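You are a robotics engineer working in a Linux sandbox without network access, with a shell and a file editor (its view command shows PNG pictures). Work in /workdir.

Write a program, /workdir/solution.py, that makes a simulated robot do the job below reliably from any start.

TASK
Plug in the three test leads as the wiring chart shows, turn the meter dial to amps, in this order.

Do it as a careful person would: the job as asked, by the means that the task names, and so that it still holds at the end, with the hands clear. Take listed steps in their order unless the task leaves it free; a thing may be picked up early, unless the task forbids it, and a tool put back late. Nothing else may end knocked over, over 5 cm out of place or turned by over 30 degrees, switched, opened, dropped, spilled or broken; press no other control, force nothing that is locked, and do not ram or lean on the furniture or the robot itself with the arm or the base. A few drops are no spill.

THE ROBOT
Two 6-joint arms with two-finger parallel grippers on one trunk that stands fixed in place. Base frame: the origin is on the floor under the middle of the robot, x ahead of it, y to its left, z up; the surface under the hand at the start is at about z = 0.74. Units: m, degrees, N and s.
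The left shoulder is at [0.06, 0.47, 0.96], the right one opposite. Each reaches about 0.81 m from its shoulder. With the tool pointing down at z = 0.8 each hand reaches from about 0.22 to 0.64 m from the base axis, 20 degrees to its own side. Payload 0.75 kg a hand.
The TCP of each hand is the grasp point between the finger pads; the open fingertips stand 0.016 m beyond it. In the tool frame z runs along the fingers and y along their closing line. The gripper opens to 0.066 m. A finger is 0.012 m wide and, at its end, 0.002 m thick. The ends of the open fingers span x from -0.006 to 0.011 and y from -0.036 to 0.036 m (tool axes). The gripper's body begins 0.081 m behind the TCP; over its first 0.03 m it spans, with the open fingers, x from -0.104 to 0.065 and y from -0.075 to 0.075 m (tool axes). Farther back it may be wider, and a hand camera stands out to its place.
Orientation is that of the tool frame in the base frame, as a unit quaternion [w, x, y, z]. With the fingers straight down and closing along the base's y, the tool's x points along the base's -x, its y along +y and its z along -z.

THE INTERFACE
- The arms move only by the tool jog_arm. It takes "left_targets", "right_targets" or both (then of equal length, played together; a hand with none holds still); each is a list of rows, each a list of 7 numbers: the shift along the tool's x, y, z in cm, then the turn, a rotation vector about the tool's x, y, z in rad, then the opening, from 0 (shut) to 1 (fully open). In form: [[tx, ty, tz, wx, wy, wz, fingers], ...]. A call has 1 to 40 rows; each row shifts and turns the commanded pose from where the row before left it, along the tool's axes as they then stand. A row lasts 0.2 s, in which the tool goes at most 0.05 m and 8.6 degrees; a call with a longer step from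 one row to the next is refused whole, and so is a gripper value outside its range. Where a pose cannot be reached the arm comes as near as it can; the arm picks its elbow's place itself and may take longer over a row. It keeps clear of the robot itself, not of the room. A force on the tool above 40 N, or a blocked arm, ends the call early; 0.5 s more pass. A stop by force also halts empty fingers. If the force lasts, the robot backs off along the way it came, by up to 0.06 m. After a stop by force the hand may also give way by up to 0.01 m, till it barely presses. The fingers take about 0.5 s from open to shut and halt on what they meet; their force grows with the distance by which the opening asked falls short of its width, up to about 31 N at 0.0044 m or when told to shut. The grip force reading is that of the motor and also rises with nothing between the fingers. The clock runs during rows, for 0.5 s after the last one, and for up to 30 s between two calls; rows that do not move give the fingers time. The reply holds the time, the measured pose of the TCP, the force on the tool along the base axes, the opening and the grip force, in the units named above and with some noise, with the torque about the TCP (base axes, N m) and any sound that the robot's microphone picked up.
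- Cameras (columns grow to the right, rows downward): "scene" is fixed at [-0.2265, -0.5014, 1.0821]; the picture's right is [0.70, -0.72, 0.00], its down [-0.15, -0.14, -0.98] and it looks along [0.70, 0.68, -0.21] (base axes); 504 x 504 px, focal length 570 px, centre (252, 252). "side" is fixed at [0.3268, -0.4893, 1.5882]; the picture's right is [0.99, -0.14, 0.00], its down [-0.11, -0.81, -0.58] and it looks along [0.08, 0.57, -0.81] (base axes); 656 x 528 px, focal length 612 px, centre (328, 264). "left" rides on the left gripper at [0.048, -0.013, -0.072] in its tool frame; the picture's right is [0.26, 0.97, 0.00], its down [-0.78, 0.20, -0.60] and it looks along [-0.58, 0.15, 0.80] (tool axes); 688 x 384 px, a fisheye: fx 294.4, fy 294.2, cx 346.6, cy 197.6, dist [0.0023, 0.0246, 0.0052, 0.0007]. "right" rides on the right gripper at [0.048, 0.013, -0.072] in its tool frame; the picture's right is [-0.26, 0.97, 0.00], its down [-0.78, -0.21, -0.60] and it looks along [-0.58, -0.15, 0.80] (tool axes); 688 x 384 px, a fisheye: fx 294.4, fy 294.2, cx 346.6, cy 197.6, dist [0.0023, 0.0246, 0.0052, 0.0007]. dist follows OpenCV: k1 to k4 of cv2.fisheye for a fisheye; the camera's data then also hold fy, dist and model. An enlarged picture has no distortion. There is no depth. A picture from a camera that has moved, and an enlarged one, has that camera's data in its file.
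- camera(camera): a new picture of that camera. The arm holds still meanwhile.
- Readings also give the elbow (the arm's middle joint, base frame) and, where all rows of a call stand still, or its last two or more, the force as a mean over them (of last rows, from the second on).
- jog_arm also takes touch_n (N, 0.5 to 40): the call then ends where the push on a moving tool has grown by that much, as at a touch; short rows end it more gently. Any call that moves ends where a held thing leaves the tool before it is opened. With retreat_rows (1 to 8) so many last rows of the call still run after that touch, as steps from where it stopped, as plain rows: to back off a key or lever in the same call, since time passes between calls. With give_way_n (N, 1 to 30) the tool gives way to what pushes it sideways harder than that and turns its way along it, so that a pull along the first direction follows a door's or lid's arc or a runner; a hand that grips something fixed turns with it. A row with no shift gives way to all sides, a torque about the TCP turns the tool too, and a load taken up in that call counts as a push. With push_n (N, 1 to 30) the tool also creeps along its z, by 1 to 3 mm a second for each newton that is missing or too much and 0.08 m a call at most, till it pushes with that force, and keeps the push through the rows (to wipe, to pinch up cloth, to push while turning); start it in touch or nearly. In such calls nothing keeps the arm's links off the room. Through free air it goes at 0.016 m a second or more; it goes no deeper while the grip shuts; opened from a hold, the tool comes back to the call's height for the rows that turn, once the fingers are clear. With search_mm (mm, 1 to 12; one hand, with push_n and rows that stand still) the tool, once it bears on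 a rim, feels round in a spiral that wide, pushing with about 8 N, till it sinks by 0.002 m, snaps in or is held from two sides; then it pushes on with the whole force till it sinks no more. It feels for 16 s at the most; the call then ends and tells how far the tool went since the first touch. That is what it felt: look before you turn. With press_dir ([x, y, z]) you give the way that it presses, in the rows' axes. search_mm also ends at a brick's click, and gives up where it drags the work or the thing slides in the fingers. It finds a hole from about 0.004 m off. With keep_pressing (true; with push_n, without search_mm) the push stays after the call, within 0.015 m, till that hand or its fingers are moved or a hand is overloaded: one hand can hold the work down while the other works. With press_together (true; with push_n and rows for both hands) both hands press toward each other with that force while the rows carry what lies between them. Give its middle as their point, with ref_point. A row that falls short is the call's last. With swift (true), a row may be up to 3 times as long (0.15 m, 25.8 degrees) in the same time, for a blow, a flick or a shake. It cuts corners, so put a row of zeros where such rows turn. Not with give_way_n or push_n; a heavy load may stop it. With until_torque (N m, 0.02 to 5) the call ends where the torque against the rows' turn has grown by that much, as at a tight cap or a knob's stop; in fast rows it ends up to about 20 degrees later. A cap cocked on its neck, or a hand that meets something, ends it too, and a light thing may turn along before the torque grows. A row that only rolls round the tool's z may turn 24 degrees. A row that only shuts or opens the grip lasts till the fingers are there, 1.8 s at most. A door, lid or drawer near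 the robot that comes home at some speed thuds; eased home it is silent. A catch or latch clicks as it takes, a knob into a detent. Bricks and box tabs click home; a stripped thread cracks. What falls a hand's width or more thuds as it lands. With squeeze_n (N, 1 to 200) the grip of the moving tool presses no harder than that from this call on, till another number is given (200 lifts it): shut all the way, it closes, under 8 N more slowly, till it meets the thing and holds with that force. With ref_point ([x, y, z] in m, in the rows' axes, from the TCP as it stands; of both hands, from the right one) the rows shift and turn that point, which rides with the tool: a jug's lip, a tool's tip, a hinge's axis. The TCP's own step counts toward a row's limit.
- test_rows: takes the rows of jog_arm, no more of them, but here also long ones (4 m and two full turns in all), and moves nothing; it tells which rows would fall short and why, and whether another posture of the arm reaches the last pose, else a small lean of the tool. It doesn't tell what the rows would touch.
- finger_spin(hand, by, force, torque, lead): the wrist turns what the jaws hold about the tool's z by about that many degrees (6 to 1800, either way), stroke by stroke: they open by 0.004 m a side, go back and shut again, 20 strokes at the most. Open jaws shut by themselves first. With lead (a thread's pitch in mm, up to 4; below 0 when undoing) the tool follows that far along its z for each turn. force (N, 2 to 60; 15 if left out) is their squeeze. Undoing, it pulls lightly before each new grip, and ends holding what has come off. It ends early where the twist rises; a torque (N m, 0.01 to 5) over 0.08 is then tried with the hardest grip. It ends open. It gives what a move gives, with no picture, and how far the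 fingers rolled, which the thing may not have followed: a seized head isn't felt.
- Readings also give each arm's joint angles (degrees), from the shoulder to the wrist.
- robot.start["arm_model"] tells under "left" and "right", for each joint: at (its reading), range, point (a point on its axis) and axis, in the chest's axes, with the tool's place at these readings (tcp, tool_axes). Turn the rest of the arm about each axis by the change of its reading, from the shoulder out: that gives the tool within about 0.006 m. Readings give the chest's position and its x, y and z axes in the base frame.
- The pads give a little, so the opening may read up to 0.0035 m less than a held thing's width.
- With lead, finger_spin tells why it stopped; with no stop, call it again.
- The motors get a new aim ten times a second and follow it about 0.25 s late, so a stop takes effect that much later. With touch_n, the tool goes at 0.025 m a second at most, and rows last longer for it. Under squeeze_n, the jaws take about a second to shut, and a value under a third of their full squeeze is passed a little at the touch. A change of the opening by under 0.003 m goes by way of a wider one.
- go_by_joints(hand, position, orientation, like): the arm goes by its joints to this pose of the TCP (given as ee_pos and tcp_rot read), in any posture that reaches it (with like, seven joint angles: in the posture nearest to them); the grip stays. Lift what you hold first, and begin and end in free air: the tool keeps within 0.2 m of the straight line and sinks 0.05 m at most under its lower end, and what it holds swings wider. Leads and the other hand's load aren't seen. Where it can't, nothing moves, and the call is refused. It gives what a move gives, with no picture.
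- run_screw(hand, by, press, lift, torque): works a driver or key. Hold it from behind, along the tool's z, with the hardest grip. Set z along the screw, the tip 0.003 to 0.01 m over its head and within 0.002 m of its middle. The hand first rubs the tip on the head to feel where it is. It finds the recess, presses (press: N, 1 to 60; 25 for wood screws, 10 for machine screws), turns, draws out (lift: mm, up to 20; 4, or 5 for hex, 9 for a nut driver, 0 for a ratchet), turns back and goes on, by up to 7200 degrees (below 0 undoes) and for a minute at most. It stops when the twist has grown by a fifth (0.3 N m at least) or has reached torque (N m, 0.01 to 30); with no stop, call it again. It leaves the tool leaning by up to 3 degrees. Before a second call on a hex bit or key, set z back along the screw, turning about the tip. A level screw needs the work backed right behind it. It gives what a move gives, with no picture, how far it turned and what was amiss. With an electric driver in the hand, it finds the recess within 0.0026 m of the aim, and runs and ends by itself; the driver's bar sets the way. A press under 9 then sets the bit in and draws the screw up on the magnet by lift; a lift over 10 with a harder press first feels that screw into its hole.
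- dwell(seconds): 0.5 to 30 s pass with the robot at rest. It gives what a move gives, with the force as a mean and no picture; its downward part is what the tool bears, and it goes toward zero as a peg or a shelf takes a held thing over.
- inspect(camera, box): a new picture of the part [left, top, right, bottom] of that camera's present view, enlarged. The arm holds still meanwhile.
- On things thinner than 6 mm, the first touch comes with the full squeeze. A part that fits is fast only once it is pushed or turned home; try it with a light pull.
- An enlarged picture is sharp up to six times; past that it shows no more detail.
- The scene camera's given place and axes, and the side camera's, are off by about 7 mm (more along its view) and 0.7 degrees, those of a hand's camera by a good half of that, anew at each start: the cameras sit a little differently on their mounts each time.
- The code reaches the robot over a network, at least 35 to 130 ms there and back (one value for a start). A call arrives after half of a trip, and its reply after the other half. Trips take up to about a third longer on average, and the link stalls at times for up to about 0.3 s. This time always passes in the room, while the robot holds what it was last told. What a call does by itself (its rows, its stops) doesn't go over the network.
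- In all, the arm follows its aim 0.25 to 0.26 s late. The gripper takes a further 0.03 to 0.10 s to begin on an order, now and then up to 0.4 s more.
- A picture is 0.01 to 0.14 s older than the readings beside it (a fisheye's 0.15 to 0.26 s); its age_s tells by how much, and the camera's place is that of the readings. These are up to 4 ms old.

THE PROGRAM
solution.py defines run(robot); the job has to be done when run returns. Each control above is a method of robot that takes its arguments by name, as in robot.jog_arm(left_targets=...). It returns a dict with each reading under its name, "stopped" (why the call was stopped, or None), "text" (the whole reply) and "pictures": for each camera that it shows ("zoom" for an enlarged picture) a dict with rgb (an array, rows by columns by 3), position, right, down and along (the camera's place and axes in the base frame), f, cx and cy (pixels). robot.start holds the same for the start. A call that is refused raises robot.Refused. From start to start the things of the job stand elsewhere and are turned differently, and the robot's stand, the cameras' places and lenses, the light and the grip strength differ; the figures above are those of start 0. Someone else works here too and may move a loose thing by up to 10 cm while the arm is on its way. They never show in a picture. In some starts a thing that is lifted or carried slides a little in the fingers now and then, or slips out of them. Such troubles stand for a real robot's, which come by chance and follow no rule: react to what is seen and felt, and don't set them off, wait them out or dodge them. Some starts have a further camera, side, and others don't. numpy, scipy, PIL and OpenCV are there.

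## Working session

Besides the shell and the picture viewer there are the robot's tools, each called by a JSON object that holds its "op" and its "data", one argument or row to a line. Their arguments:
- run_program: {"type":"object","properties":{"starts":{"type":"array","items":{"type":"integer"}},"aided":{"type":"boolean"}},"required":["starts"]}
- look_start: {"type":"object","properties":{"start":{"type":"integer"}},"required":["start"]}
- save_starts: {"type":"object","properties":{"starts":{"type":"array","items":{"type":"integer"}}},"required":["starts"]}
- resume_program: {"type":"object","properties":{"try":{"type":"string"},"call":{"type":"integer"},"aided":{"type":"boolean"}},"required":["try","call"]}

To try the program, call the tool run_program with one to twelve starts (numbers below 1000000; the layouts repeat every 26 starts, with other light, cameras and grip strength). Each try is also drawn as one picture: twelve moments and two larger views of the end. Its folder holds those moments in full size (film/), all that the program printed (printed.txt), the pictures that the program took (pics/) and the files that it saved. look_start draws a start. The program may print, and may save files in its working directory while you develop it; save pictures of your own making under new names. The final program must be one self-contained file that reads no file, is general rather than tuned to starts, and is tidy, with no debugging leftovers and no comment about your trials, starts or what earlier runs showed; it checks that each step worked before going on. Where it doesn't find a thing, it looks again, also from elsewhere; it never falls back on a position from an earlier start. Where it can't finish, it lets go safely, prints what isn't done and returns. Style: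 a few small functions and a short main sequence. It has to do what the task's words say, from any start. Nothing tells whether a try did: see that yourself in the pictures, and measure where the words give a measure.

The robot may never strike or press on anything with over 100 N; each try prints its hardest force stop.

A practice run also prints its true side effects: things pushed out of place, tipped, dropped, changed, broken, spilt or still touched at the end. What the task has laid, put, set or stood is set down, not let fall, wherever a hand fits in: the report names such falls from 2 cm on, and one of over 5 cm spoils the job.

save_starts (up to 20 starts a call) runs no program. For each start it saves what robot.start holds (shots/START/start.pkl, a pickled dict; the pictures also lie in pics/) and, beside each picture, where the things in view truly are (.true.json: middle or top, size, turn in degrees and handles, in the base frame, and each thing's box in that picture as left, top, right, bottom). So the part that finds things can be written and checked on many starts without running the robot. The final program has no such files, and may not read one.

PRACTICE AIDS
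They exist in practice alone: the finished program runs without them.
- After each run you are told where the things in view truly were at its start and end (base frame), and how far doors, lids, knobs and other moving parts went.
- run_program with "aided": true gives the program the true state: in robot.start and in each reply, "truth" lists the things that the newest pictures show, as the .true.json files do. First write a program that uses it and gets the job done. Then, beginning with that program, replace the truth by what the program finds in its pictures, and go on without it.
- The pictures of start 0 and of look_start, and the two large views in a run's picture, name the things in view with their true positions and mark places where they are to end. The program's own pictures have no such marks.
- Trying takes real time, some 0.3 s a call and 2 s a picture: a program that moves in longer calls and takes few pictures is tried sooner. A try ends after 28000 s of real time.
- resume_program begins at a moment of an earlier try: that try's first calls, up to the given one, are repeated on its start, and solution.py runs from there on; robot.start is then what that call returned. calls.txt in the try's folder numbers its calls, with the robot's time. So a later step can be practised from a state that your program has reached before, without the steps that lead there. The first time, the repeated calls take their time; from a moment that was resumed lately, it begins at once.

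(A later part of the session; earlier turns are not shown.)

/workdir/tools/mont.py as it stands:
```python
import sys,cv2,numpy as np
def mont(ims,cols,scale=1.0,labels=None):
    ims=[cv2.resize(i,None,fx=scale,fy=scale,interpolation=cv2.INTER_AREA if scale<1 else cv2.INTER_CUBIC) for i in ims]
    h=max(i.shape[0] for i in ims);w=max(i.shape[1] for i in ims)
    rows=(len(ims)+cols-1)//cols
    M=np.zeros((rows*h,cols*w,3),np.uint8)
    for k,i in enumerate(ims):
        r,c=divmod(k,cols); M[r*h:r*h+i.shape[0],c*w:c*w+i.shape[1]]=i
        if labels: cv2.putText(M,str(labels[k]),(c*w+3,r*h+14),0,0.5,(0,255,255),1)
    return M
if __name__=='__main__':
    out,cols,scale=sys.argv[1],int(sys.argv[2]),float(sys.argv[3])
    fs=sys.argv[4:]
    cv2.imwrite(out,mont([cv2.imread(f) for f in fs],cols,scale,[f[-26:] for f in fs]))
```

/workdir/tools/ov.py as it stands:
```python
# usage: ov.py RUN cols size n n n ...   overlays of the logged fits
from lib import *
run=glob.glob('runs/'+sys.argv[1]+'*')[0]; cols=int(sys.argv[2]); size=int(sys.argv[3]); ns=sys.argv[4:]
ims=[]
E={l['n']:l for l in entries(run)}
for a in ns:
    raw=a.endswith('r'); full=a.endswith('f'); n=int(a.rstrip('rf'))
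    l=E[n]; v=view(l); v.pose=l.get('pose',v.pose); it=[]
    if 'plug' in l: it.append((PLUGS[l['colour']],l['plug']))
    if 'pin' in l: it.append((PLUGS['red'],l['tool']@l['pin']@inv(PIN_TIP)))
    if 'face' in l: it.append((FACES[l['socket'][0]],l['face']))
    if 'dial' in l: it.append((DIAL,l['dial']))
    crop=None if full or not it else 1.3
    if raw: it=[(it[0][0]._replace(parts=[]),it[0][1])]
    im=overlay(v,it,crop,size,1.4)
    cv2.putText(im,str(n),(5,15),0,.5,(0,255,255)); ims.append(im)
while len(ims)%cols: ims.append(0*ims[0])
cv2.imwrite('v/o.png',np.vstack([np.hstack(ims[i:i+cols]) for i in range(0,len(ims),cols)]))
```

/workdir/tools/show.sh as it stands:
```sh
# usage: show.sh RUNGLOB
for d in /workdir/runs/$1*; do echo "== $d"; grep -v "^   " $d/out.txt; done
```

View /workdir/v/o.png

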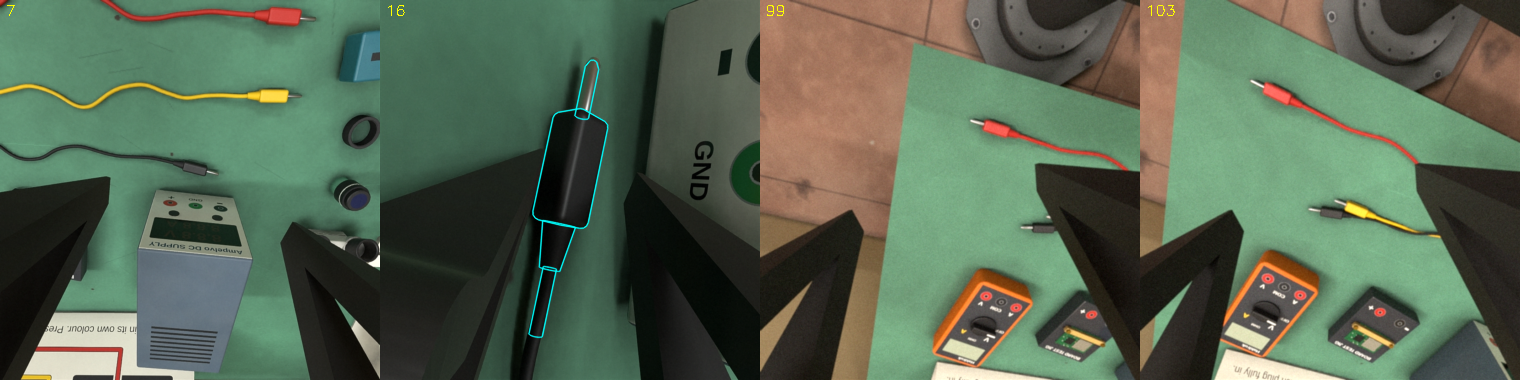

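```bash
cd /workdir && sh tools/show.sh 028_start0 | sed -n '/^PICK black (404/,/^touch/p' | cut -c1-150; N=$(sed -n '/^PICK black (404/,$p' runs/028_start0/out.txt | grep "pic$" | awk '{print substr($1,2)}' | sed -n '3p;4p;6p;7p;8p;9p'); echo $N; set -- $N; python3 tools/ov.py 028_start0 4 380 $1 $2 $3 $4 ${4}r $5 ${5}r ${6}r
```

```text
PICK black (404 -49 746|-80) left for ('jig', '-') hold [0.64, -0.0, -0.77]
sight black 0.59 (406 -47 738|-81) [-2.   1.9 -7.8] [ 0.1  0.  -1.1]
sight black 0.51 (405 -49 741|-80) [ 2.5 -1.1  2.8] [ 0.  -0.   0.6]
tilt [-2.   0.4 -0.1]
  step [-6.7  0.4  1.4] [0 0 0] s [ 0  0 -1] F [  6 -10   8]
  step [-4.  -0.9  0.7] [0 0 0] s [ 2  1 -2] F [  6 -11   8]
  step [-4.  -2.6  0.7] [ 1 -1  0] s [ 6  3 -3] F [  8 -10   8]
  down [-3.8 -3.1  0.6] [ 1 -2  0] s [ 6  3 -2] F [ 8 -8  7]
sight black 0.53 (405 -49 742|-81) [-1.2  0.7  0.1] [ 0.1  0.1 -0.8]
at plug [-4.3  0.4 -3.7] strain [-1.6  2.6 -5.7]
closed [-5.8  2.  -3.2]
in hand 0.24 [-6.5  0.3 -0. ] [0. 0. 0.] tip 0.28 [ 0.7 -1.  -0. ]
MARK 261 t 678.9
INSERT ('jig', '-') left bearing [  6. -90.]
socket 0.83 moved [-0.2 -8.  -3.1] tilt [-3.1  0.2  0. ]
socket 0.81 moved [-0.2 -0.2  0.7] tilt [-3.   0.7  0. ]
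  step [-2.8  0.   2.7] [ 0 -2  0] s [-3  0 -3] F [ 3  2 -5]
  step [-2.   1.3 -0.7] [ 0 -1  0] s [-1 -1 -2] F [ 5  4 -9]
  step [0.3 0.6 0.4] [-1 -1  1] s [-1 -1 -2] F [ 5  4 -8]
  step [ 2.6 -1.  -1.6] [ 2 -1 -2] s [-1  0 -1] F [ 5  5 -8]
  step [ 3.6 -1.7 -1.4] [-2 -1  2] s [1 1 1] F [ 5  3 -3]
  step [ 3.9 -1.4 -1.3] [ 1 -2  0] s [3 3 2] F [ 6  3 -3]
  step [ 4.5 -1.7 -1.7] [-1 -2  1] s [5 4 4] F [ 6  3 -1]
  push 3 [ 4.5 -1.  -3.7] [-1 -1  2] s [ 6 -1  3] F [10  2 -4]
  push 5 [ 4.6 -1.1 -3.6] [-1  0  2] s [10 -2  4] F [ 9 -1  0]
  push 7 [ 4.8 -1.1 -3.4] [-1  0  2] s [13 -3  6] F [11  1 -2]
socket 0.74 moved [ 0.5 -0.6  0.7] tilt [-3.   0.3  0. ]
touch [ 4.5 -1.  -3.9] [0.  0.8 4.8]
257 260 266 278 287 296
```

View /workdir/v/o.png

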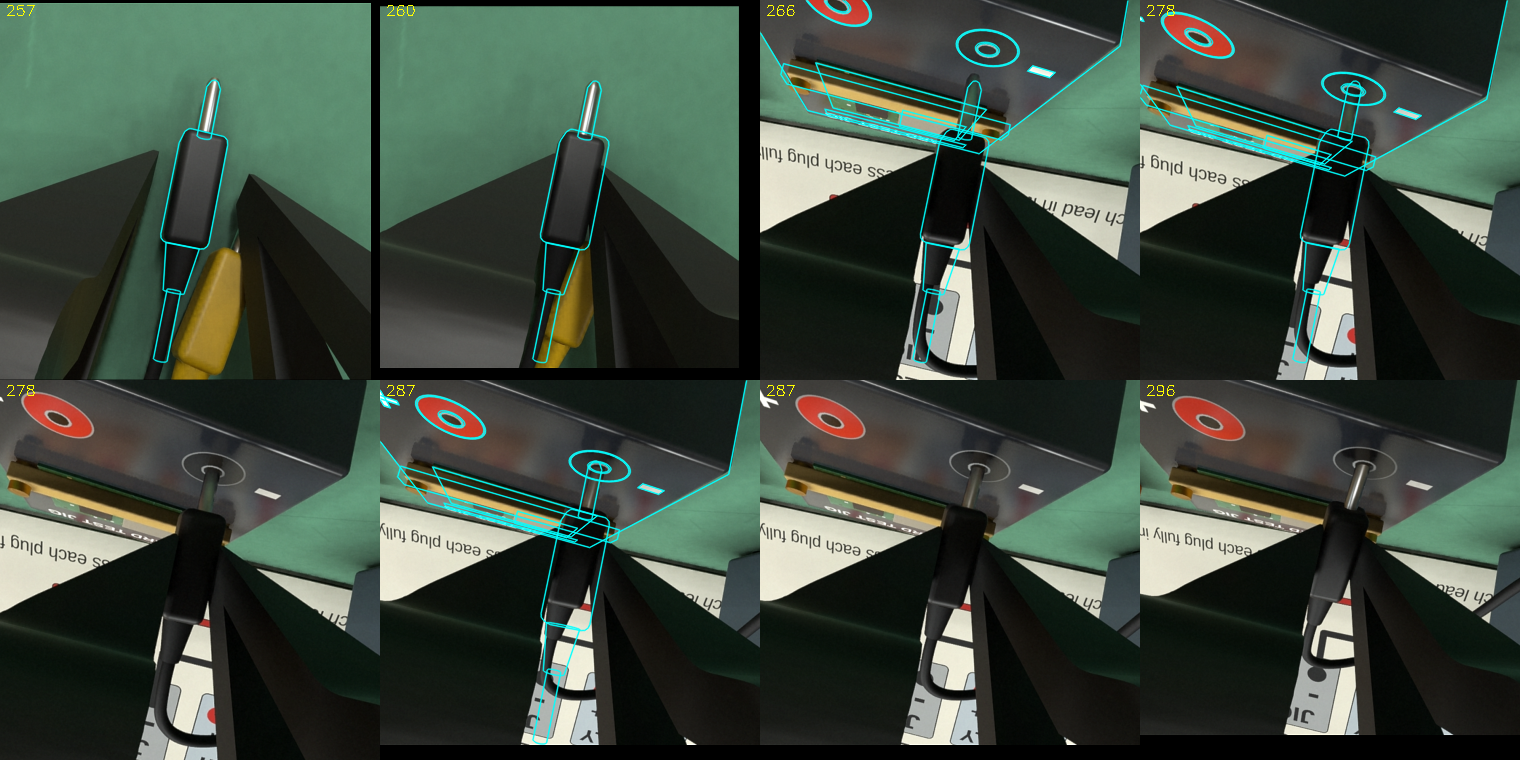

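```bash
cd /workdir && sh tools/show.sh 028_start1 | grep -B7 "TROUBLE #58\|TROUBLE #142" | cut -c1-150; grep "^   #5[6-8] " runs/028_start1/out.txt | cut -c1-130;  sh tools/show.sh 028_start2 | grep -B6 "TROUBLE #89\|TROUBLE #154\|TROUBLE #216" | cut -c1-150;  grep "^   #8[6-9] \|^   #33[5-7] " runs/028_start2/out.txt | cut -c1-130; python3 tools/ov.py 028_start1 2 380 142 142f; cp v/o.png v/a.png;  python3 tools/ov.py 028_start2 2 380 154 216; python3 tools/mont.py v/o.png 2 1 v/a.png v/o.png
```

```text
sight black 0.69 (369 321 743|120) [  8.8 -12.    1.2] [-0.   0.1  3.7]
sight black 0.67 (366 323 740|120) [ 3.6  1.6 -2.4] [-0.2  0.3  0.3]
tilt [1.7 2.9 0.5]
  step [-8.4 -0.5 -1. ] [0 0 0] s [-1  1  1] F [ 4  1 -3]
  step [-4.4  0.9  0.1] [-1  0  0] s [ 0 -1  0] F [ 5  1 -3]
  step [-1.3  0.9  0.3] [-1 -1  0] s [ 2 -1  0] F [17  0  3]
EVENT #58 stopped in row 1 (left hand): the force on the tool passed its limit at 40 N (the readings are from after the stop); the commanded pose is n
TROUBLE #58 the left arm stopped early
--
  push 15 [16.7 -0.3 -1.1] [-1 -2  2] s [9 4 3] F [18 -4 -9]
socket 0.51 moved [-0.  -0.7  0.2] tilt [ 2.9 -2.1  0. ]
RESULT ('supply', '-') True pin at [16.9 -0.4 -1.7] [-0.2 -1.   0.5]
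MARK 138 t 234.9
LOOK left [336.9 158.6] {'jig': '(552 46 770|-94)'} ['red 0.88 (242 309 746|91)', 'yellow 0.80 (330 160 747|94)']
PICK yellow (330 160 747|94) left for ('jig', '+') hold [0.64, -0.0, -0.77]
sight yellow 0.73 (324 155 738|94) [-4.3  5.9 -9. ] [-0.1  0.2 -0.1]
TROUBLE #142 the yellow plug isn't where it was seen
   #56 l1 t=104.3 rt=92 p=[361.8 328.  755.3] q=[  7  27 145 122  38   7] F=[ 3.1 -1.4  5.3] w=24.1
   #57 l1 t=105.3 rt=92 p=[361.9 328.1 752.1] q=[  7  28 145 123  38   6] F=[-3.5 -0.4 17. ] w=24.1
   #58 l1 t=106.6 rt=93 p=[366.3 327.4 755.4] q=[  7  28 145 126  39   5] F=[-3.4  0.7 11.7] w=24.1
tilt [4.2 3.1 1.4]
  step [-8.3 -0.1 -1.5] [ 0 -1 -1] s [0 0 1] F [ 4 12 10]
  step [-8.2  0.4 -0.5] [ 0 -1 -1] s [4 0 0] F [13 18 16]
  step [-8.5  0.8 -0.2] [-1 -1 -2] s [ 5 -1  0] F [18 19 20]
  step [-8.6  0.6 -0.1] [ 0 -1 -2] s [ 5 -1  0] F [24 20 22]
EVENT #89 stopped in row 1 (right hand): the force on the tool passed its limit at 40 N (the readings are from after the stop); the commanded pose is 
TROUBLE #89 the right arm stopped early
--
sight black 0.51 (430 -170 748|-89) [-5.  -2.9 -0.9] [-0.3  0.   0.3]
tilt [4.  2.6 1.2]
  step [-7.7 -0.1 -0.9] [ 0  0 -1] s [1 0 1] F [ 6 14 12]
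  step [-7.8  0.2 -0.3] [ 0  0 -1] s [6 0 1] F [13 17 16]
  down [-7.9  0.1 -0.5] [ 0  0 -1] s [ 4 -1 -1] F [ 8 13 12]
sight black 0.36 (432 -167 745|-90) [ 0.3  3.6 -1.8] [-0.1  0.1 -0.7]
TROUBLE #154 the black plug isn't where it was seen
--
  push 11 [15.1 -0.4  0.8] [0 0 0] s [26  6  8] F [13 -3 -3]
MARK 209 t 372.0
LOOK left [395.  369.4] {'supply': '(590 225 740|-61)'} ['yellow 0.81 (388 346 749|88)', 'red 0.72 (231 276 738|94)']
PICK yellow (388 346 749|88) left for ('jig', '+') hold [0.64, -0.0, -0.77]
sight yellow 0.71 (405 344 749|85) [ -2.4 -17.    0.7] [ 0.3 -0.1 -2.8]
sight yellow 0.76 (398 337 750|85) [-7.4  6.5  0.3] [ 0.4 -0.2 -0.3]
TROUBLE #216 the yellow plug isn't where it was seen
   #86 r1 t=150.6 rt=143 p=[ 424.3 -155.8  765.9] q=[ 53  52  72 -33  76 -18] F=[-15.6 -17.7  12.6] w=24.7
   #87 r1 t=151.5 rt=143 p=[ 424.5 -155.3  766.1] q=[ 54  53  72 -33  77 -18] F=[-19.7 -18.6  18.4] w=25.0
   #88 r1 t=152.3 rt=144 p=[ 424.6 -155.4  766.1] q=[ 54  53  71 -33  77 -18] F=[-21.8 -20.3  24.5] w=25.2
   #89 r1 t=153.3 rt=144 p=[ 425.4 -155.2  766.6] q=[ 54  53  71 -34  77 -18] F=[-1.7 -3.8  2.1] w=27.6
   #335 l4 t=602.9 rt=606 p=[249.8 272.9 781.2] q=[ 57  34 111 -16  74 -25] F=[0.  2.  4.5] w=29.6
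   #336 pic
   #337 l3 t=604.5 rt=608 p=[246.1 270.7 778.1] q=[ 58  34 111 -16  74 -23] F=[-3.4  8.2  3.4] w=23.7
```

View /workdir/v/o.png

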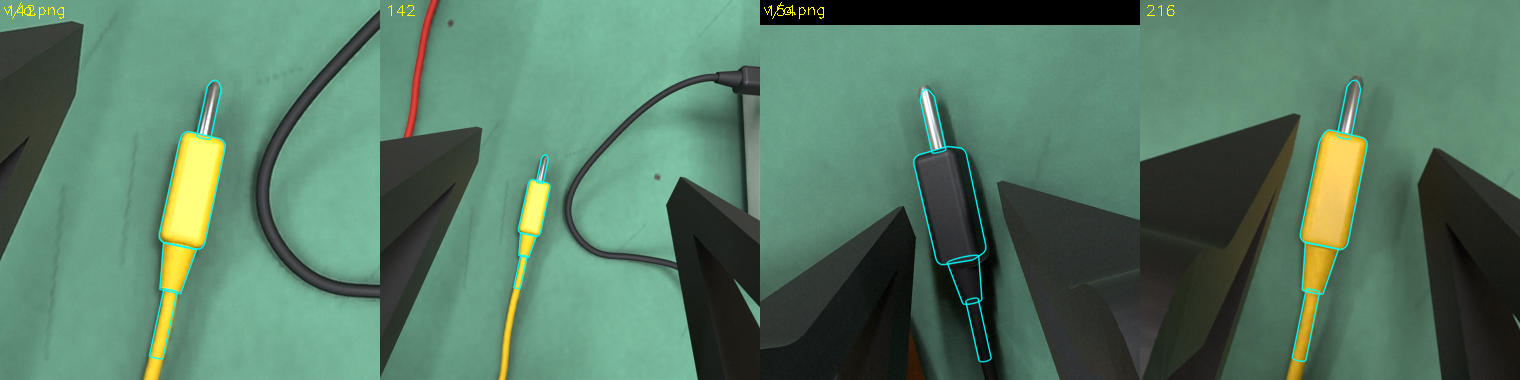

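```bash
cd /workdir && wc -l src/* && cat src/p1_geom.py src/p2_arm.py
```

```text
   46 src/dbg.py
   68 src/p1_geom.py
  173 src/p2_arm.py
  187 src/p3_vision.py
  119 src/p4_bench.py
  451 src/p5_job.py
   29 src/x1.py
   13 src/x2.py
   70 src/x3.py
   25 src/x4.py
 1181 total
"""Plug in the three test leads as the wiring chart shows, then turn the meter's dial to amps.

Lengths are in mm and angles in degrees. A pose is a 4 x 4 matrix in the base frame.
"""
import collections
import contextlib
import itertools

import cv2
import numpy as np
from numpy.linalg import inv, norm
from scipy.spatial.transform import Rotation

# ---------------------------------------------------------------- geometry


def shift(x=0.0, y=0.0, z=0.0):
    pose = np.eye(4)
    pose[:3, 3] = x, y, z
    return pose


def turn(x=0.0, y=0.0, z=0.0):
    """The pose that turns by this rotation vector."""
    pose = np.eye(4)
    pose[:3, :3] = cv2.Rodrigues(np.radians([x, y, z]))[0]
    return pose


def place(pose):
    return pose[:3, 3]


def tilted(pose, rotation):
    """The pose turned on the spot."""
    pose = pose.copy()
    pose[:3, :3] = rotation @ pose[:3, :3]
    return pose


def raised(pose, height):
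    return shift(z=max(0, height - pose[2, 3])) @ pose


def distance(first, second):
    return norm(place(first) - place(second))


def carry(pose, points):
    return np.asarray(points, float) @ pose[:3, :3].T + pose[:3, 3]


def rotation_vector(pose):
    return Rotation.from_matrix(pose[:3, :3]).as_rotvec(degrees=True)


def heading(vector):
    return np.degrees(np.arctan2(vector[1], vector[0]))


def grid(*ranges):
    return np.array(list(itertools.product(*ranges)), float)


class Trouble(Exception):
    """A step didn't work."""


# ---------------------------------------------------------------- the arms

UPPER_ARM, FOREARM, HAND, ELBOW_BEND = 305.8, 300.0, 199.8, 11.23
LONGEST_SPAN = 590.0  # from shoulder to wrist; a straighter arm takes its own friction for a load
JOINT_RANGE = np.array([[-60, -100, 20, -173, 6, -173], [120, 68.5, 175, 173, 124, 173]])
JOINT_RESERVE = np.array([5, 5, 20, 14, 10, 14])
FRICTION_LAG = np.array([[-0.15, -1.5, -0.4, -0.3, -0.3, -0.3], [0.15, 0.7, 0.4, 0.3, 0.3, 0.3]])
SOFTNESS = np.array([0.33, 0.22, 0.2, 0.35, 0.35, 0.35])  # degrees that a joint yields for each N m
FULL_OPENING = 66.0


class Arm:
    """One arm, commanded joint by joint so that each joint's friction can be allowed for."""

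    def __init__(self, robot, side):
        self.robot, self.side = robot, side
        self.sign = 1 if side == "right" else -1
        self.shoulder = np.array([60.0, -470.0 * self.sign, 960.0])
        self.lag = FRICTION_LAG.copy()  # command minus joint, while it moves backwards and forwards
        self.way = np.zeros(6)  # the way in which each joint moved last
        self.sag = np.zeros(6)  # any further lag that the joints show in free air
        self.tilt = np.eye(3)  # the hand's true attitude against its reading
        self.read(robot.start)
        self.command, self.opening = self.joints, self.width

    def forward(self, joints, as_read=False):
        waist, shoulder, elbow, twist, pitch, roll = joints
        pose = (shift(*self.shoulder) @ turn(z=self.sign * waist) @ turn(y=shoulder + ELBOW_BEND)
                @ shift(z=UPPER_ARM) @ turn(y=elbow - ELBOW_BEND - 90) @ shift(x=FOREARM)
                @ turn(x=self.sign * twist) @ turn(y=pitch + 90) @ turn(z=self.sign * roll) @ shift(z=HAND))
        return pose if as_read else tilted(pose, self.tilt)

    def inverse(self, pose, longest=UPPER_ARM + FOREARM - 0.01):
        pose = tilted(pose, self.tilt.T)
        wrist = place(pose) - HAND * pose[:3, 2] - self.shoulder
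        span = np.clip(norm(wrist), 50, longest)
        rise = np.degrees(np.arcsin(wrist[2] / norm(wrist)))
        upper, fore = (np.degrees(np.arccos((a * a + span * span - b * b) / (2 * a * span)))
                       for a, b in ((UPPER_ARM, FOREARM), (FOREARM, UPPER_ARM)))
        shoulder = 90 - rise - upper - ELBOW_BEND
        hand = turn(y=rise - fore) @ turn(z=-heading(wrist)) @ pose
        return np.array([self.sign * heading(wrist), shoulder, fore - rise + 90 - shoulder,
                         self.sign * heading([-hand[2, 2], hand[1, 2]]),
                         np.degrees(np.arccos(np.clip(hand[0, 2], -1, 1))),
                         self.sign * heading([-hand[0, 0], hand[0, 1]])])

    def jacobian(self, joints, held=np.eye(4)):
        """Shift and turn of a held frame for one degree of each joint."""
        pose = self.forward(joints) @ held
        moved = [self.forward(joints + change) @ held for change in np.eye(6) * 0.01]
        spins = [(other[:3, :3] @ pose[:3, :3].T)[[2, 0, 1], [1, 2, 0]] for other in moved]
        return np.c_[[place(other) - place(pose) for other in moved], np.degrees(spins)].T / 0.01

    def slack(self, pose):
        """How far the joints stay from their limits at this pose; below zero if it is out of easy reach."""
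        joints = self.inverse(pose)
        return (np.minimum(joints - JOINT_RANGE[0], JOINT_RANGE[1] - joints) - JOINT_RESERVE).min()

    def level(self, seen, true):
        """Learn the hand's tilt from a known direction; returns the correction for what was seen."""
        fix = turn(*np.degrees(np.cross(seen, true) / norm(seen) / norm(true)))
        fix = shift(*place(self.pose)) @ fix @ shift(*-place(self.pose))
        self.tilt, self.pose = fix[:3, :3] @ self.tilt, fix @ self.pose
        return fix

    def forget_tilt(self):
        self.tilt, self.pose = np.eye(3), tilted(self.pose, self.tilt.T)

    def read(self, reply):
        attitude = Rotation.from_quat(np.roll(reply[self.side + "_tcp_rot"], -1)).as_matrix()
        self.pose = tilted(shift(*np.multiply(reply[self.side + "_ee_pos"], 1000)), self.tilt @ attitude)
        self.joints = self.inverse(self.pose)
        self.force = np.array(reply[self.side + "_wrist_force"])
        self.width = reply[self.side + "_width"] * 1000
        self.words = reply["text"]

    def play(self, commands, rest=1):
        """Send joint commands as rows, with some rows of rest after them."""
        poses = [self.forward(self.command, as_read=True)]
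        for command in commands:
            jump = inv(poses[-1]) @ self.forward(command, as_read=True)
            count = int(max(norm(place(jump)) / 42, norm(rotation_vector(jump)) / 7.5, norm(command - self.command) / 15)) + 1
            poses += [self.forward(joints, as_read=True) for joints in np.linspace(self.command, command, count + 1)[1:]]
            self.command = command
        steps = [inv(a) @ b for a, b in zip(poses, poses[1:])] + [np.eye(4)] * rest
        rows = np.array([[*place(step) / 10, *np.radians(rotation_vector(step)), min(self.opening / FULL_OPENING, 1)]
                         for step in steps]).tolist()
        for first in range(0, len(rows), 40):
            reply = self.robot.jog_arm(**{self.side + "_targets": rows[first:first + 40]})
            self.read(reply)
            CALLS.append((SPY[0].n, self.side, self.command.copy(), self.joints, self.way, self.force, reply[self.side + "_wrist_torque"]))  #D
            if reply["stopped"] or "out of reach" in self.words:
                self.command, self.way = self.joints, np.zeros(6)
                raise Trouble(f"the {self.side} arm stopped early")

    def rebase(self):
        """Give the arm its present pose as an absolute aim, since rows only ever add to the last aim."""
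        pose = self.forward(self.joints, as_read=True)
        with contextlib.suppress(self.robot.Refused):
            reply = self.robot.go_by_joints(hand=self.side, position=(place(pose) / 1000).tolist(),
                                            orientation=np.roll(Rotation.from_matrix(pose[:3, :3]).as_quat(), 1).tolist())
            self.command, self.way = self.joints, np.zeros(6)
            self.read(reply)

    def grip(self, opening):
        self.opening = opening
        self.play([])

    def relax(self):
        """Stop pressing on whatever the hand touches."""
        self.way = np.zeros(6)
        self.play([self.joints + self.lag.mean(0)], rest=0)

    def lead(self):
        """By how much the commands must lead the joints to keep them moving their present way."""
        return np.where(self.way == 0, self.lag.mean(0), np.where(self.way < 0, *self.lag))

    def line(self, start, goal, step=30):
        """Joints along a straight path of the fingers, while the wrist's joints turn evenly."""
        first, last = (np.clip(self.inverse(pose, LONGEST_SPAN), *JOINT_RANGE) for pose in (start, goal))
        start, goal = place(self.forward(first)), place(self.forward(last))
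        count = int(max(norm(goal - start) / step, norm(last - first) / 7)) + 2
        path = np.linspace(first, last, count)[1:]
        for joints, point in zip(path, np.linspace(start, goal, count)[1:]):
            slope = self.jacobian(joints)[:3, :3]
            for _ in range(6):
                change = 0.6 * np.linalg.solve(slope.T @ slope + 0.3 * np.eye(3), slope.T @ (point - place(self.forward(joints))))
                if joints[2] + change[2] > min(first[2], last[2], 45) - 2:
                    joints[:3] += change
        return path

    def move(self, *goals, step=30):
        """Go through these poses in straight lines, in free air."""
        commands, before = [], self.joints
        for start, goal in zip([self.pose, *goals], goals):
            for joints in self.line(start, goal, step):
                self.way = np.where(abs(joints - before) > 0.1, np.sign(joints - before), self.way)
                commands.append(joints + self.lead())
                before = joints
        self.play(commands)
        lag = np.clip(self.command - self.joints, FRICTION_LAG - 0.8, FRICTION_LAG + 0.8)
        self.lag = np.where([self.way < 0, self.way > 0], lag, self.lag)
        self.tare()
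        say("   lag", (self.command - self.joints).round(2).tolist(), "way", self.way.astype(int).tolist(), "miss", place(self.pose) - place(goals[-1]))  #D

    def nudge(self, held, goal, axis):
        """Bring a held frame close to the goal, most of all across the axis, reversing few joints."""
        pose = self.pose @ held
        weight = np.eye(6) * 0.5
        weight[:3, :3] = 2 * np.eye(3) - 1.3 * np.outer(axis, axis)
        miss = weight @ np.r_[place(goal) - place(pose), rotation_vector(goal @ inv(pose))]
        slope = weight @ self.jacobian(self.joints, held)
        doubt = (0.2 * np.ptp(FRICTION_LAG, axis=0) * norm(slope, axis=0)) ** 2
        choices = [np.linalg.solve(part.T @ part + 0.02 * np.eye(6), part.T @ miss)
                   for part in slope * grid(*[(0, 1)] * 6)[:, None]]
        change = min(choices, key=lambda c: norm(slope @ c - miss) ** 2 + doubt @ (c * self.way < 0))
        turning = (change != 0) & (np.sign(change) != self.way)
        lead = self.lead()
        self.way = np.where(turning, np.sign(change), self.way)
        self.play([self.command + self.lead() - lead + change], rest=0)

    def tare(self):
        self.sag = self.command - self.lead() - self.joints

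    def strain(self, held):
        """How far the commanded place of a held frame lies beyond where it has got to."""
        return place(self.forward(self.command - self.lead() - self.sag) @ held) - place(self.pose @ held)

    def press(self, held, goal, force):
        """Keep a held frame at the goal, bearing with this force along its x axis."""
        torques = np.degrees(self.jacobian(self.joints, held)[:3].T @ goal[:3, 0]) * force / 1000
        self.play([self.inverse(goal @ inv(held)) + self.lead() + SOFTNESS * torques], rest=0)
```

```bash
cd /workdir && cat src/p3_vision.py src/p4_bench.py
```

```text
# ---------------------------------------------------------------- what the things look like

GREEN, ORANGE, BRASS, WHITE = (75, 130, 100), (190, 90, 25), (170, 135, 60), (205, 200, 190)
GREY, LIGHT, DARK, BLUE = (62, 62, 64), (140, 145, 130), (35, 34, 32), (75, 90, 105)
COLOURS = {"black": (40, 40, 40), "yellow": (190, 155, 30), "red": (165, 40, 38)}
SOCKETS = {"supply": {"-": (-30, 38), "GND": (0, 38), "+": (30, 38)},
           "jig": {"-": (-20, -42), "+": (20, -42)},
           "meter": {"A": (-26, -68), "COM": (0, -68), "V": (26, -68)}}
CIRCLE = np.array([turn(z=angle)[:3, 0] for angle in range(0, 360, 10)])
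BALL = np.vstack([carry(turn(x=angle), CIRCLE[::3]) for angle in range(0, 180, 30)])


def patch(colour, left, right, bottom, top, heights=(0,)):
    return [(colour, grid((left, right), (bottom, top), heights))]


def disc(colour, x, y, radius, z=0):
    return [(colour, CIRCLE * radius + (x, y, z))]


def cross(colour, x, y):
    return patch(colour, x - 3.8, x + 3.8, y - 0.8, y + 0.8) + patch(colour, x - 0.8, x + 0.8, y - 3.8, y + 3.8)


def sockets(device, colours, line):
    return [part for centre, colour in zip(SOCKETS[device].values(), colours)
            for paint, radius in ((line, 8.55), (colour, 8.15), (line, 3.25), (DARK, 2.7))
            for part in disc(paint, *centre, radius)]


def cone(*rings):
    return np.vstack([carry(shift(x) @ turn(y=90), CIRCLE * radius) for x, radius in rings])


def rounded(corners, radius):
    return (corners[:, None] + BALL * radius).reshape(-1, 3)


# A look is the colour behind a thing, the part of its x-y plane that is compared, and its convex parts.
Look = collections.namedtuple("Look", "ground window parts")
FACES = {
    "supply": Look(GREEN, (-54, 54, 0, 138),
                   patch(LIGHT, -50.5, 50.5, 2, 135) + patch(DARK, -43.7, 43.7, 76, 117)
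                   + patch(BLUE, -42.5, 42.5, 123.5, 129.5) + disc(DARK, -24, 63.7, 6.2) + disc(DARK, 24, 63.7, 6.2)
                   + patch(DARK, -33.5, -26.6, 22.5, 25.7) + cross(DARK, 30, 21.8)
                   + sockets("supply", (DARK, (35, 110, 50), COLOURS["red"]), (100, 105, 100))),
    "jig": Look(GREEN, (-52, 52, -58, 62),
                patch(GREY, -47.5, 47.5, -59, 59, (0, -30)) + patch((20, 80, 30), -31, 31, -8, 37, (2,))
                + patch(LIGHT, -28, -1, 10, 33, (4,)) + patch(BRASS, -42, 42, -5, 3, (4, 8))
                + patch(LIGHT, -37, 37, 49, 55.4) + patch(WHITE, -40.7, -33.8, -40.8, -37.5) + cross(WHITE, 36.9, -41.4)
                + sockets("jig", (DARK, COLOURS["red"]), LIGHT)),
    "meter": Look(GREEN, (-50, 50, -90, 92),
                  patch(ORANGE, -47, 47, -91, 91, (-4, -36)) + patch(GREY, -41, 41, -85, 85)
                  + patch(LIGHT, -32.8, 32.8, 39.1, 71.3) + patch(LIGHT, -32.5, -1, 74.8, 81)
                  + sockets("meter", (COLOURS["red"], DARK, COLOURS["red"]), LIGHT)),
}
PIN = Look(GREEN, (21, 38, -6, 6), [((165, 150, 125), cone((15, 1.9), (28.8, 1.9), (30.6, 1), (31, 0.3)))])
PLUGS = {name: Look(GREEN, (-37, 38, -13, 13),
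                    PIN.parts + [(colour, cone((-45, 1.8), (-27, 1.8))), (colour, cone((-27.3, 2.8), (-15, 4.5))),
                                 (colour, rounded(grid((-13, 13), (-4, 4), (-4, 4)), 2))])
         for name, colour in COLOURS.items()}
DIAL = Look(DARK, (-19, 19, -12, 12), patch(WHITE, 5, 18, -1.5, 1.5))
SOCKET_ROWS = {"supply": (-46, 46, 14, 74), "jig": (-46, 46, -56, -28), "meter": (-46, 46, -89, -56)}


def fingertips(opening):
    """The look of the fingers, from the middle between their ends."""
    half = opening / 2
    finger = np.vstack([grid((-5, 5), (half, half + 1.5), [0]), grid((-15, 15), (half, half + 11.5), [-40])])
    return Look(GREEN, (-20, 12, -half - 14, half + 14), [(DARK, finger), (DARK, finger * (1, -1, 1))])


# ---------------------------------------------------------------- seeing


def blur(image, sigma):
    return cv2.GaussianBlur(image, (0, 0), sigma)


def tones(rgb):
    """Brightness and two hues, on a scale on which shadows and colour casts are mere offsets."""
    return cv2.transform(np.log(np.float32(rgb) + 6), np.float32([[0.17, 0.17, 0.17], [1, -1, 0], [0, 0.6, -0.6]]))


def texture(rgb):
    """A picture's edges, all brought to the same contrast."""
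    tone = tones(rgb)
    band = blur(tone, 1.0) - blur(tone, 3.5)
    return band / np.sqrt(blur(np.einsum("ijk,ijk->ij", band, band), 5) + 0.03 ** 2)[..., None]


class View:
    """An enlarged picture, in which things are found by comparing it with drawings of them."""

    def __init__(self, picture):
        self.rgb = np.ascontiguousarray(picture["rgb"])
        self.pose = shift(*np.multiply(picture["position"], 1000))
        self.pose[:3, :3] = np.transpose([picture[axis] for axis in ("right", "down", "along")])
        self.lens = np.array([[picture["f"], 0, picture["cx"]], [0, picture["f"], picture["cy"]], [0, 0, 1]])
        self.softened = [self.rgb] + [blur(self.rgb, 0.8 * 2 ** level) for level in range(4)]

    def flatten(self, pose, window, cell):
        """The texture seen in a window of the pose's x-y plane, and which cells are in the picture."""
        left, right, bottom, top = window
        seen = inv(self.pose) @ pose
        warp = self.lens @ seen[:3, [0, 1, 3]] @ [[cell, 0, left], [0, cell, bottom], [0, 0, 1]]
        level = int(np.clip(np.log2(cell * self.lens[0, 0] / norm(place(seen))) - 0.3, 0, 4))
        size = int((right - left) / cell), int((top - bottom) / cell)
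        flags = cv2.WARP_INVERSE_MAP | cv2.INTER_LINEAR
        image = cv2.warpPerspective(self.softened[level], warp, size, flags=flags, borderMode=cv2.BORDER_REPLICATE)
        inside = cv2.warpPerspective(np.ones(self.rgb.shape[:2], np.uint8), warp, size, flags=flags)
        inside = cv2.erode(inside, np.ones((5, 5), np.uint8))
        return texture(image) * inside[..., None], inside

    def draw(self, look, pose, cell):
        """The texture that flatten would give if the thing stood at this pose."""
        left, right, bottom, top = look.window
        size = int((right - left) / cell), int((top - bottom) / cell)
        eye = place(inv(pose) @ self.pose)
        image = np.full((size[1] * 6, size[0] * 6, 3), look.ground, np.uint8)
        for colour, points in look.parts:
            flat = eye[:2] + (points - eye)[:, :2] * eye[2] / (eye[2] - points[:, 2:])
            corners = ((flat - (left, bottom)) / cell * 6 + 2.5) * 16
            cv2.fillConvexPoly(image, cv2.convexHull(np.int32(corners)), colour, shift=4)
        return texture(cv2.resize(image, size, interpolation=cv2.INTER_AREA))

    def search(self, look, guesses, reach, cell, count=1):
        """The best few places for the thing, with each guess slid about in its own x-y plane."""
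        hits, steps = [], int(reach / cell)
        window = np.add(look.window, np.array([-1, 1, -1, 1]) * steps * cell)
        for guess in guesses:
            drawing = self.draw(look, guess, cell)
            match = cv2.matchTemplate(self.flatten(guess, window, cell)[0], drawing, cv2.TM_CCORR) / norm(drawing) ** 2
            for _ in range(count):
                _, score, _, spot = cv2.minMaxLoc(match)
                hits.append((score, guess @ shift(*(np.array(spot) - steps) * cell)))
                cv2.circle(match, spot, 12, -1, -1)
        best = []
        for score, pose in sorted(hits, key=lambda hit: -hit[0]):
            if len(best) < count and all(distance(pose, other) > 20 for other in best):
                best.append(pose)
        return best

    def align(self, look, guess, cells, doubt=(20, 20, 20, 5, 5, 10)):
        """Refine a pose from coarse cells to fine ones; returns how well it fits (up to 1) and the pose."""
        pose, stiffness = guess, 3 / np.square(doubt)
        for cell in cells:
            for step in range(9):
                if step % 3 == 0:
                    drawing = self.draw(look, pose, cell)
                    energy = np.einsum("ijk,ijk->ij", drawing, drawing)
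                    rows, columns = np.nonzero(blur(energy, 1.5) > 0.1)
                    points = np.c_[columns * cell + look.window[0], rows * cell + look.window[2], 0 * rows]
                    rays = points - place(inv(pose) @ self.pose)
                    along_y, along_x = (slope[rows, columns] / cell for slope in np.gradient(drawing, axis=(0, 1)))
                    along_z = -(along_x * rays[:, :1] + along_y * rays[:, 1:2]) / rays[:, 2:]
                    slides = np.stack([along_x, along_y, along_z], -1)
                    slopes = np.concatenate([slides, np.radians(np.cross(points[:, None], slides))], -1).reshape(-1, 6)
                image, inside = self.flatten(pose, look.window, cell)
                both, own = (blur(np.einsum("ijk,ijk->ij", image, other), 3) for other in (drawing, image))
                likeness = np.clip(both / np.sqrt((own + 0.05) * (blur(energy, 3) + 0.05)), 0, 1)
                weighted = slopes.T * np.repeat((likeness ** 4 * inside)[rows, columns], 3)
                drift = inv(guess) @ pose
                pull = stiffness * np.r_[place(drift), rotation_vector(drift)]
                change = np.linalg.solve(weighted @ slopes + np.diag(stiffness),
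                                         weighted @ (drawing - image)[rows, columns].ravel() - pull)
                pose = pose @ shift(*change[:3]) @ turn(*change[3:])
        return (likeness * energy).sum() / (energy * (0.5 + 0.5 * inside)).sum(), pose

    def ground(self, height):
        """Where the middle of the picture meets this height."""
        ray = self.pose[:3, :3] @ inv(self.lens) @ [self.rgb.shape[1] / 2, self.rgb.shape[0] / 2, 1]
        return place(self.pose) + ray * (height - self.pose[2, 3]) / ray[2]

    def apart(self, first, second):
        """How far one pose lies beside the line of sight to another."""
        rays = [place(pose) - place(self.pose) for pose in (first, second)]
        return norm(np.cross(*rays)) / norm(rays[1])

    def colour(self, pose):
        """The name of the colour that a plug at this pose has."""
        pixels = carry(inv(self.pose) @ pose, grid(range(-10, 11, 2), (-2, 0, 2), [5])) @ self.lens.T
        columns, rows = np.int32(np.clip(pixels[:, :2] / pixels[:, 2:], 0, np.subtract(self.rgb.shape[1::-1], 1))).T
        seen = tones([[np.median(self.rgb[rows, columns], axis=0)]])
        return min(COLOURS, key=lambda name: norm((tones([[COLOURS[name]]]) - seen)[..., 1:]))


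# ---------------------------------------------------------------- the bench, and how to reach things on it

TABLE = 740.0
UP = np.array([0.0, 0.0, 1.0])
BODIES = {"supply": ((-52, 0, -180), (52, 140, 0)), "jig": ((-48, -60, -30), (48, 60, 2)),
          "meter": ((-47, -91, -36), (47, 91, 2))}
STAND = ((-500, -420, 0), (166, 420, 825))
DIAL_TOP = shift(0, -12, 17)
PIN_TIP, PIN_LENGTH = shift(31), 16
HAND_POINTS = np.vstack(
    [grid((-x, x), (-y, y), [z]) for x, y, z in ((6, 11, 14), (11, 16, 0), (16, 20, -15), (21, 27, -30), (28, 37, -52))]
    + [grid((-20, 5, 30), range(-75, 76, 15), (-78, -103)), grid((40, 64), (-26, -9, 9, 26), (-73, -100)),
       grid((-108, -75, -45), (-21, 21), (-98, -130)), grid((-35, 35), (-35, 35), (-150, -200, -240))])
HAND_MARGINS = 0.06 * norm(HAND_POINTS - (0, 0, 14), axis=1)

Plug = collections.namedtuple("Plug", "score colour pose")


def grasp(lean, side=0, flip=0):
    """The tool's pose on a plug whose pin points along x: it leans over the cable, so that its camera sees the pin."""
    return shift(-5) @ turn(z=flip) @ turn(x=side) @ turn(y=-lean) @ turn(x=180) @ shift(z=-10 - abs(lean) / 12)


def above(tool, plug, height):
    """The tool drawn back from a lying plug, which stays in sight between the fingers."""
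    upward = tool[:3, :3].T @ plug[:3, 2]
    back = np.array([max(upward[0], 0.15), 0, upward[2]])
    return tool @ shift(*back * height / norm(back))


def facing(mouth, pin):
    """The tool drawn back from a socket, so that its camera sees the socket beyond the pin."""
    return mouth @ inv(pin) @ shift(*place(pin) - (44, 0, 85))


class Bench:
    """Where the devices and the loose plugs were last seen, and which sockets are filled."""

    def __init__(self):
        self.faces, self.plugs, self.filled = {}, [], set()
        self.unseen = set(FACES)  # the devices that have to be looked for

    def socket(self, device, name, bearing=0):
        """The frame of a socket's mouth, with x into the hole and z towards the hand."""
        return self.faces[device] @ shift(*SOCKETS[device][name]) @ turn(z=bearing) @ turn(y=90)

    def clearance(self, tool):
        boxes = [(np.eye(4), STAND)] + [(face, BODIES[device]) for device, face in self.faces.items()]
        boxes += [(self.socket(*socket), ((-65, -6, -6), (0, 6, 6))) for socket in self.filled]
        gaps = []
        for pose, (low, high) in boxes:
            points = carry(inv(pose) @ tool, HAND_POINTS)
            outside = np.maximum(low - points, points - high)
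            gaps.append(norm(np.maximum(outside, 0), axis=1) + np.minimum(outside.max(1), 0) - HAND_MARGINS)
        return np.min(gaps)

    def ease(self, arm, tool, *approach):
        """Above zero if the arm can work at this pose, and the higher the more room it has."""
        slack = arm.slack(tool)
        return slack if slack < 0 else min(15, 2 * slack, *map(self.clearance, (tool, *approach)))

    def ease_of_picking(self, arm, plug, hold):
        return self.ease(arm, plug @ hold, *(above(plug @ hold, plug, height) for height in (40, 80)))

    def best_bearing(self, arm, socket, hold):
        """From which side of a socket the hand works best; returns the merit and the bearing."""
        middle, span = (90, 30) if socket[0] == "supply" else (-90, 100)
        options = [(-np.inf, middle)]
        for offset in range(-span, span + 1, 10):
            mouth, pin = self.socket(*socket, middle + offset), inv(hold) @ PIN_TIP
            ease = min(self.ease(arm, mouth @ shift(PIN_LENGTH) @ inv(pin)), self.ease(arm, facing(mouth, pin)) + 5)
            if ease > 0:
                options.append((ease - 7 * abs(offset) / span, middle + offset))
        return max(options)

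    def plan_plugging(self, arms, plug, socket):
        """An arm and a hold with which the plug can be both picked up and pushed in, if there are any."""
        options = []
        for arm, lean in itertools.product(arms, (40, 33, 26)):
            merit = self.best_bearing(arm, socket, grasp(lean))[0] + 0.6 * lean
            for side in (0, -7, 7, -14, 14):
                ease = self.ease_of_picking(arm, plug, grasp(lean, side))
                if ease > 0 and np.isfinite(merit):
                    options.append((merit + ease - 0.6 * abs(side), arm, grasp(lean, side)))
        return max(options, key=lambda option: option[0])[1:] if options else None

    def free_spots(self, plug, anchor):
        """Poses on the clear part of the table, the handiest first."""
        front = min(self.socket(device, name)[0, 3] for device in SOCKETS for name in SOCKETS[device])
        right, left = self.faces["meter"][1, 3] - 90, self.faces["supply"][1, 3] + 100
        others = [other.pose for other in self.plugs if distance(other.pose, plug) > 20]
        spots = []
        for x, y, swing in grid(np.arange(290, max(front - 60, 330), 25), np.arange(right, left, 25), range(-180, 180, 15)):
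            spot = shift(x, y, TABLE + 6) @ turn(z=heading(plug[:, 0]) + swing)
            crowding = max([0] + [70 - distance(spot, other) for other in others])
            if anchor is None or 110 < distance(spot, anchor) < 340:
                spots.append((distance(spot, plug) / 25 + abs(swing) / 6 + crowding / 2, spot))
        return sorted(spots, key=lambda spot: spot[0])

    def plan_shifting(self, arms, plug, socket, anchor):
        """An arm, a hold and a spot for laying a plug where it can be taken up properly."""
        able = [arm for arm in arms if np.isfinite(self.best_bearing(arm, socket, grasp(40))[0])]
        handy = list(itertools.islice(((cost, spot) for cost, spot in self.free_spots(plug, anchor)
                                       if any(arm.slack(spot @ grasp(40)) > 8 and self.clearance(spot @ grasp(40)) > 25
                                              for arm in able)), 150))
        holds = [(self.ease_of_picking(arm, plug, grasp(*how)), abs(how[1]), arm, grasp(*how))
                 for arm in arms for how in grid(range(-26, 41, 13), range(-33, 34, 11), (0, 180))]
        holds = sorted((hold for hold in holds if hold[0] > 0), key=lambda hold: 0.4 * hold[1] - hold[0])
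        options = []
        for ease, side, arm, hold in holds[:40]:
            for cost, spot in handy:
                if self.ease(arm, spot @ hold) > 4:
                    options.append((ease - 0.4 * side - cost, arm, hold, spot))
                    break
        if not options:
            raise Trouble("a plug lies out of reach")
        return max(options, key=lambda option: option[0])[1:]
```

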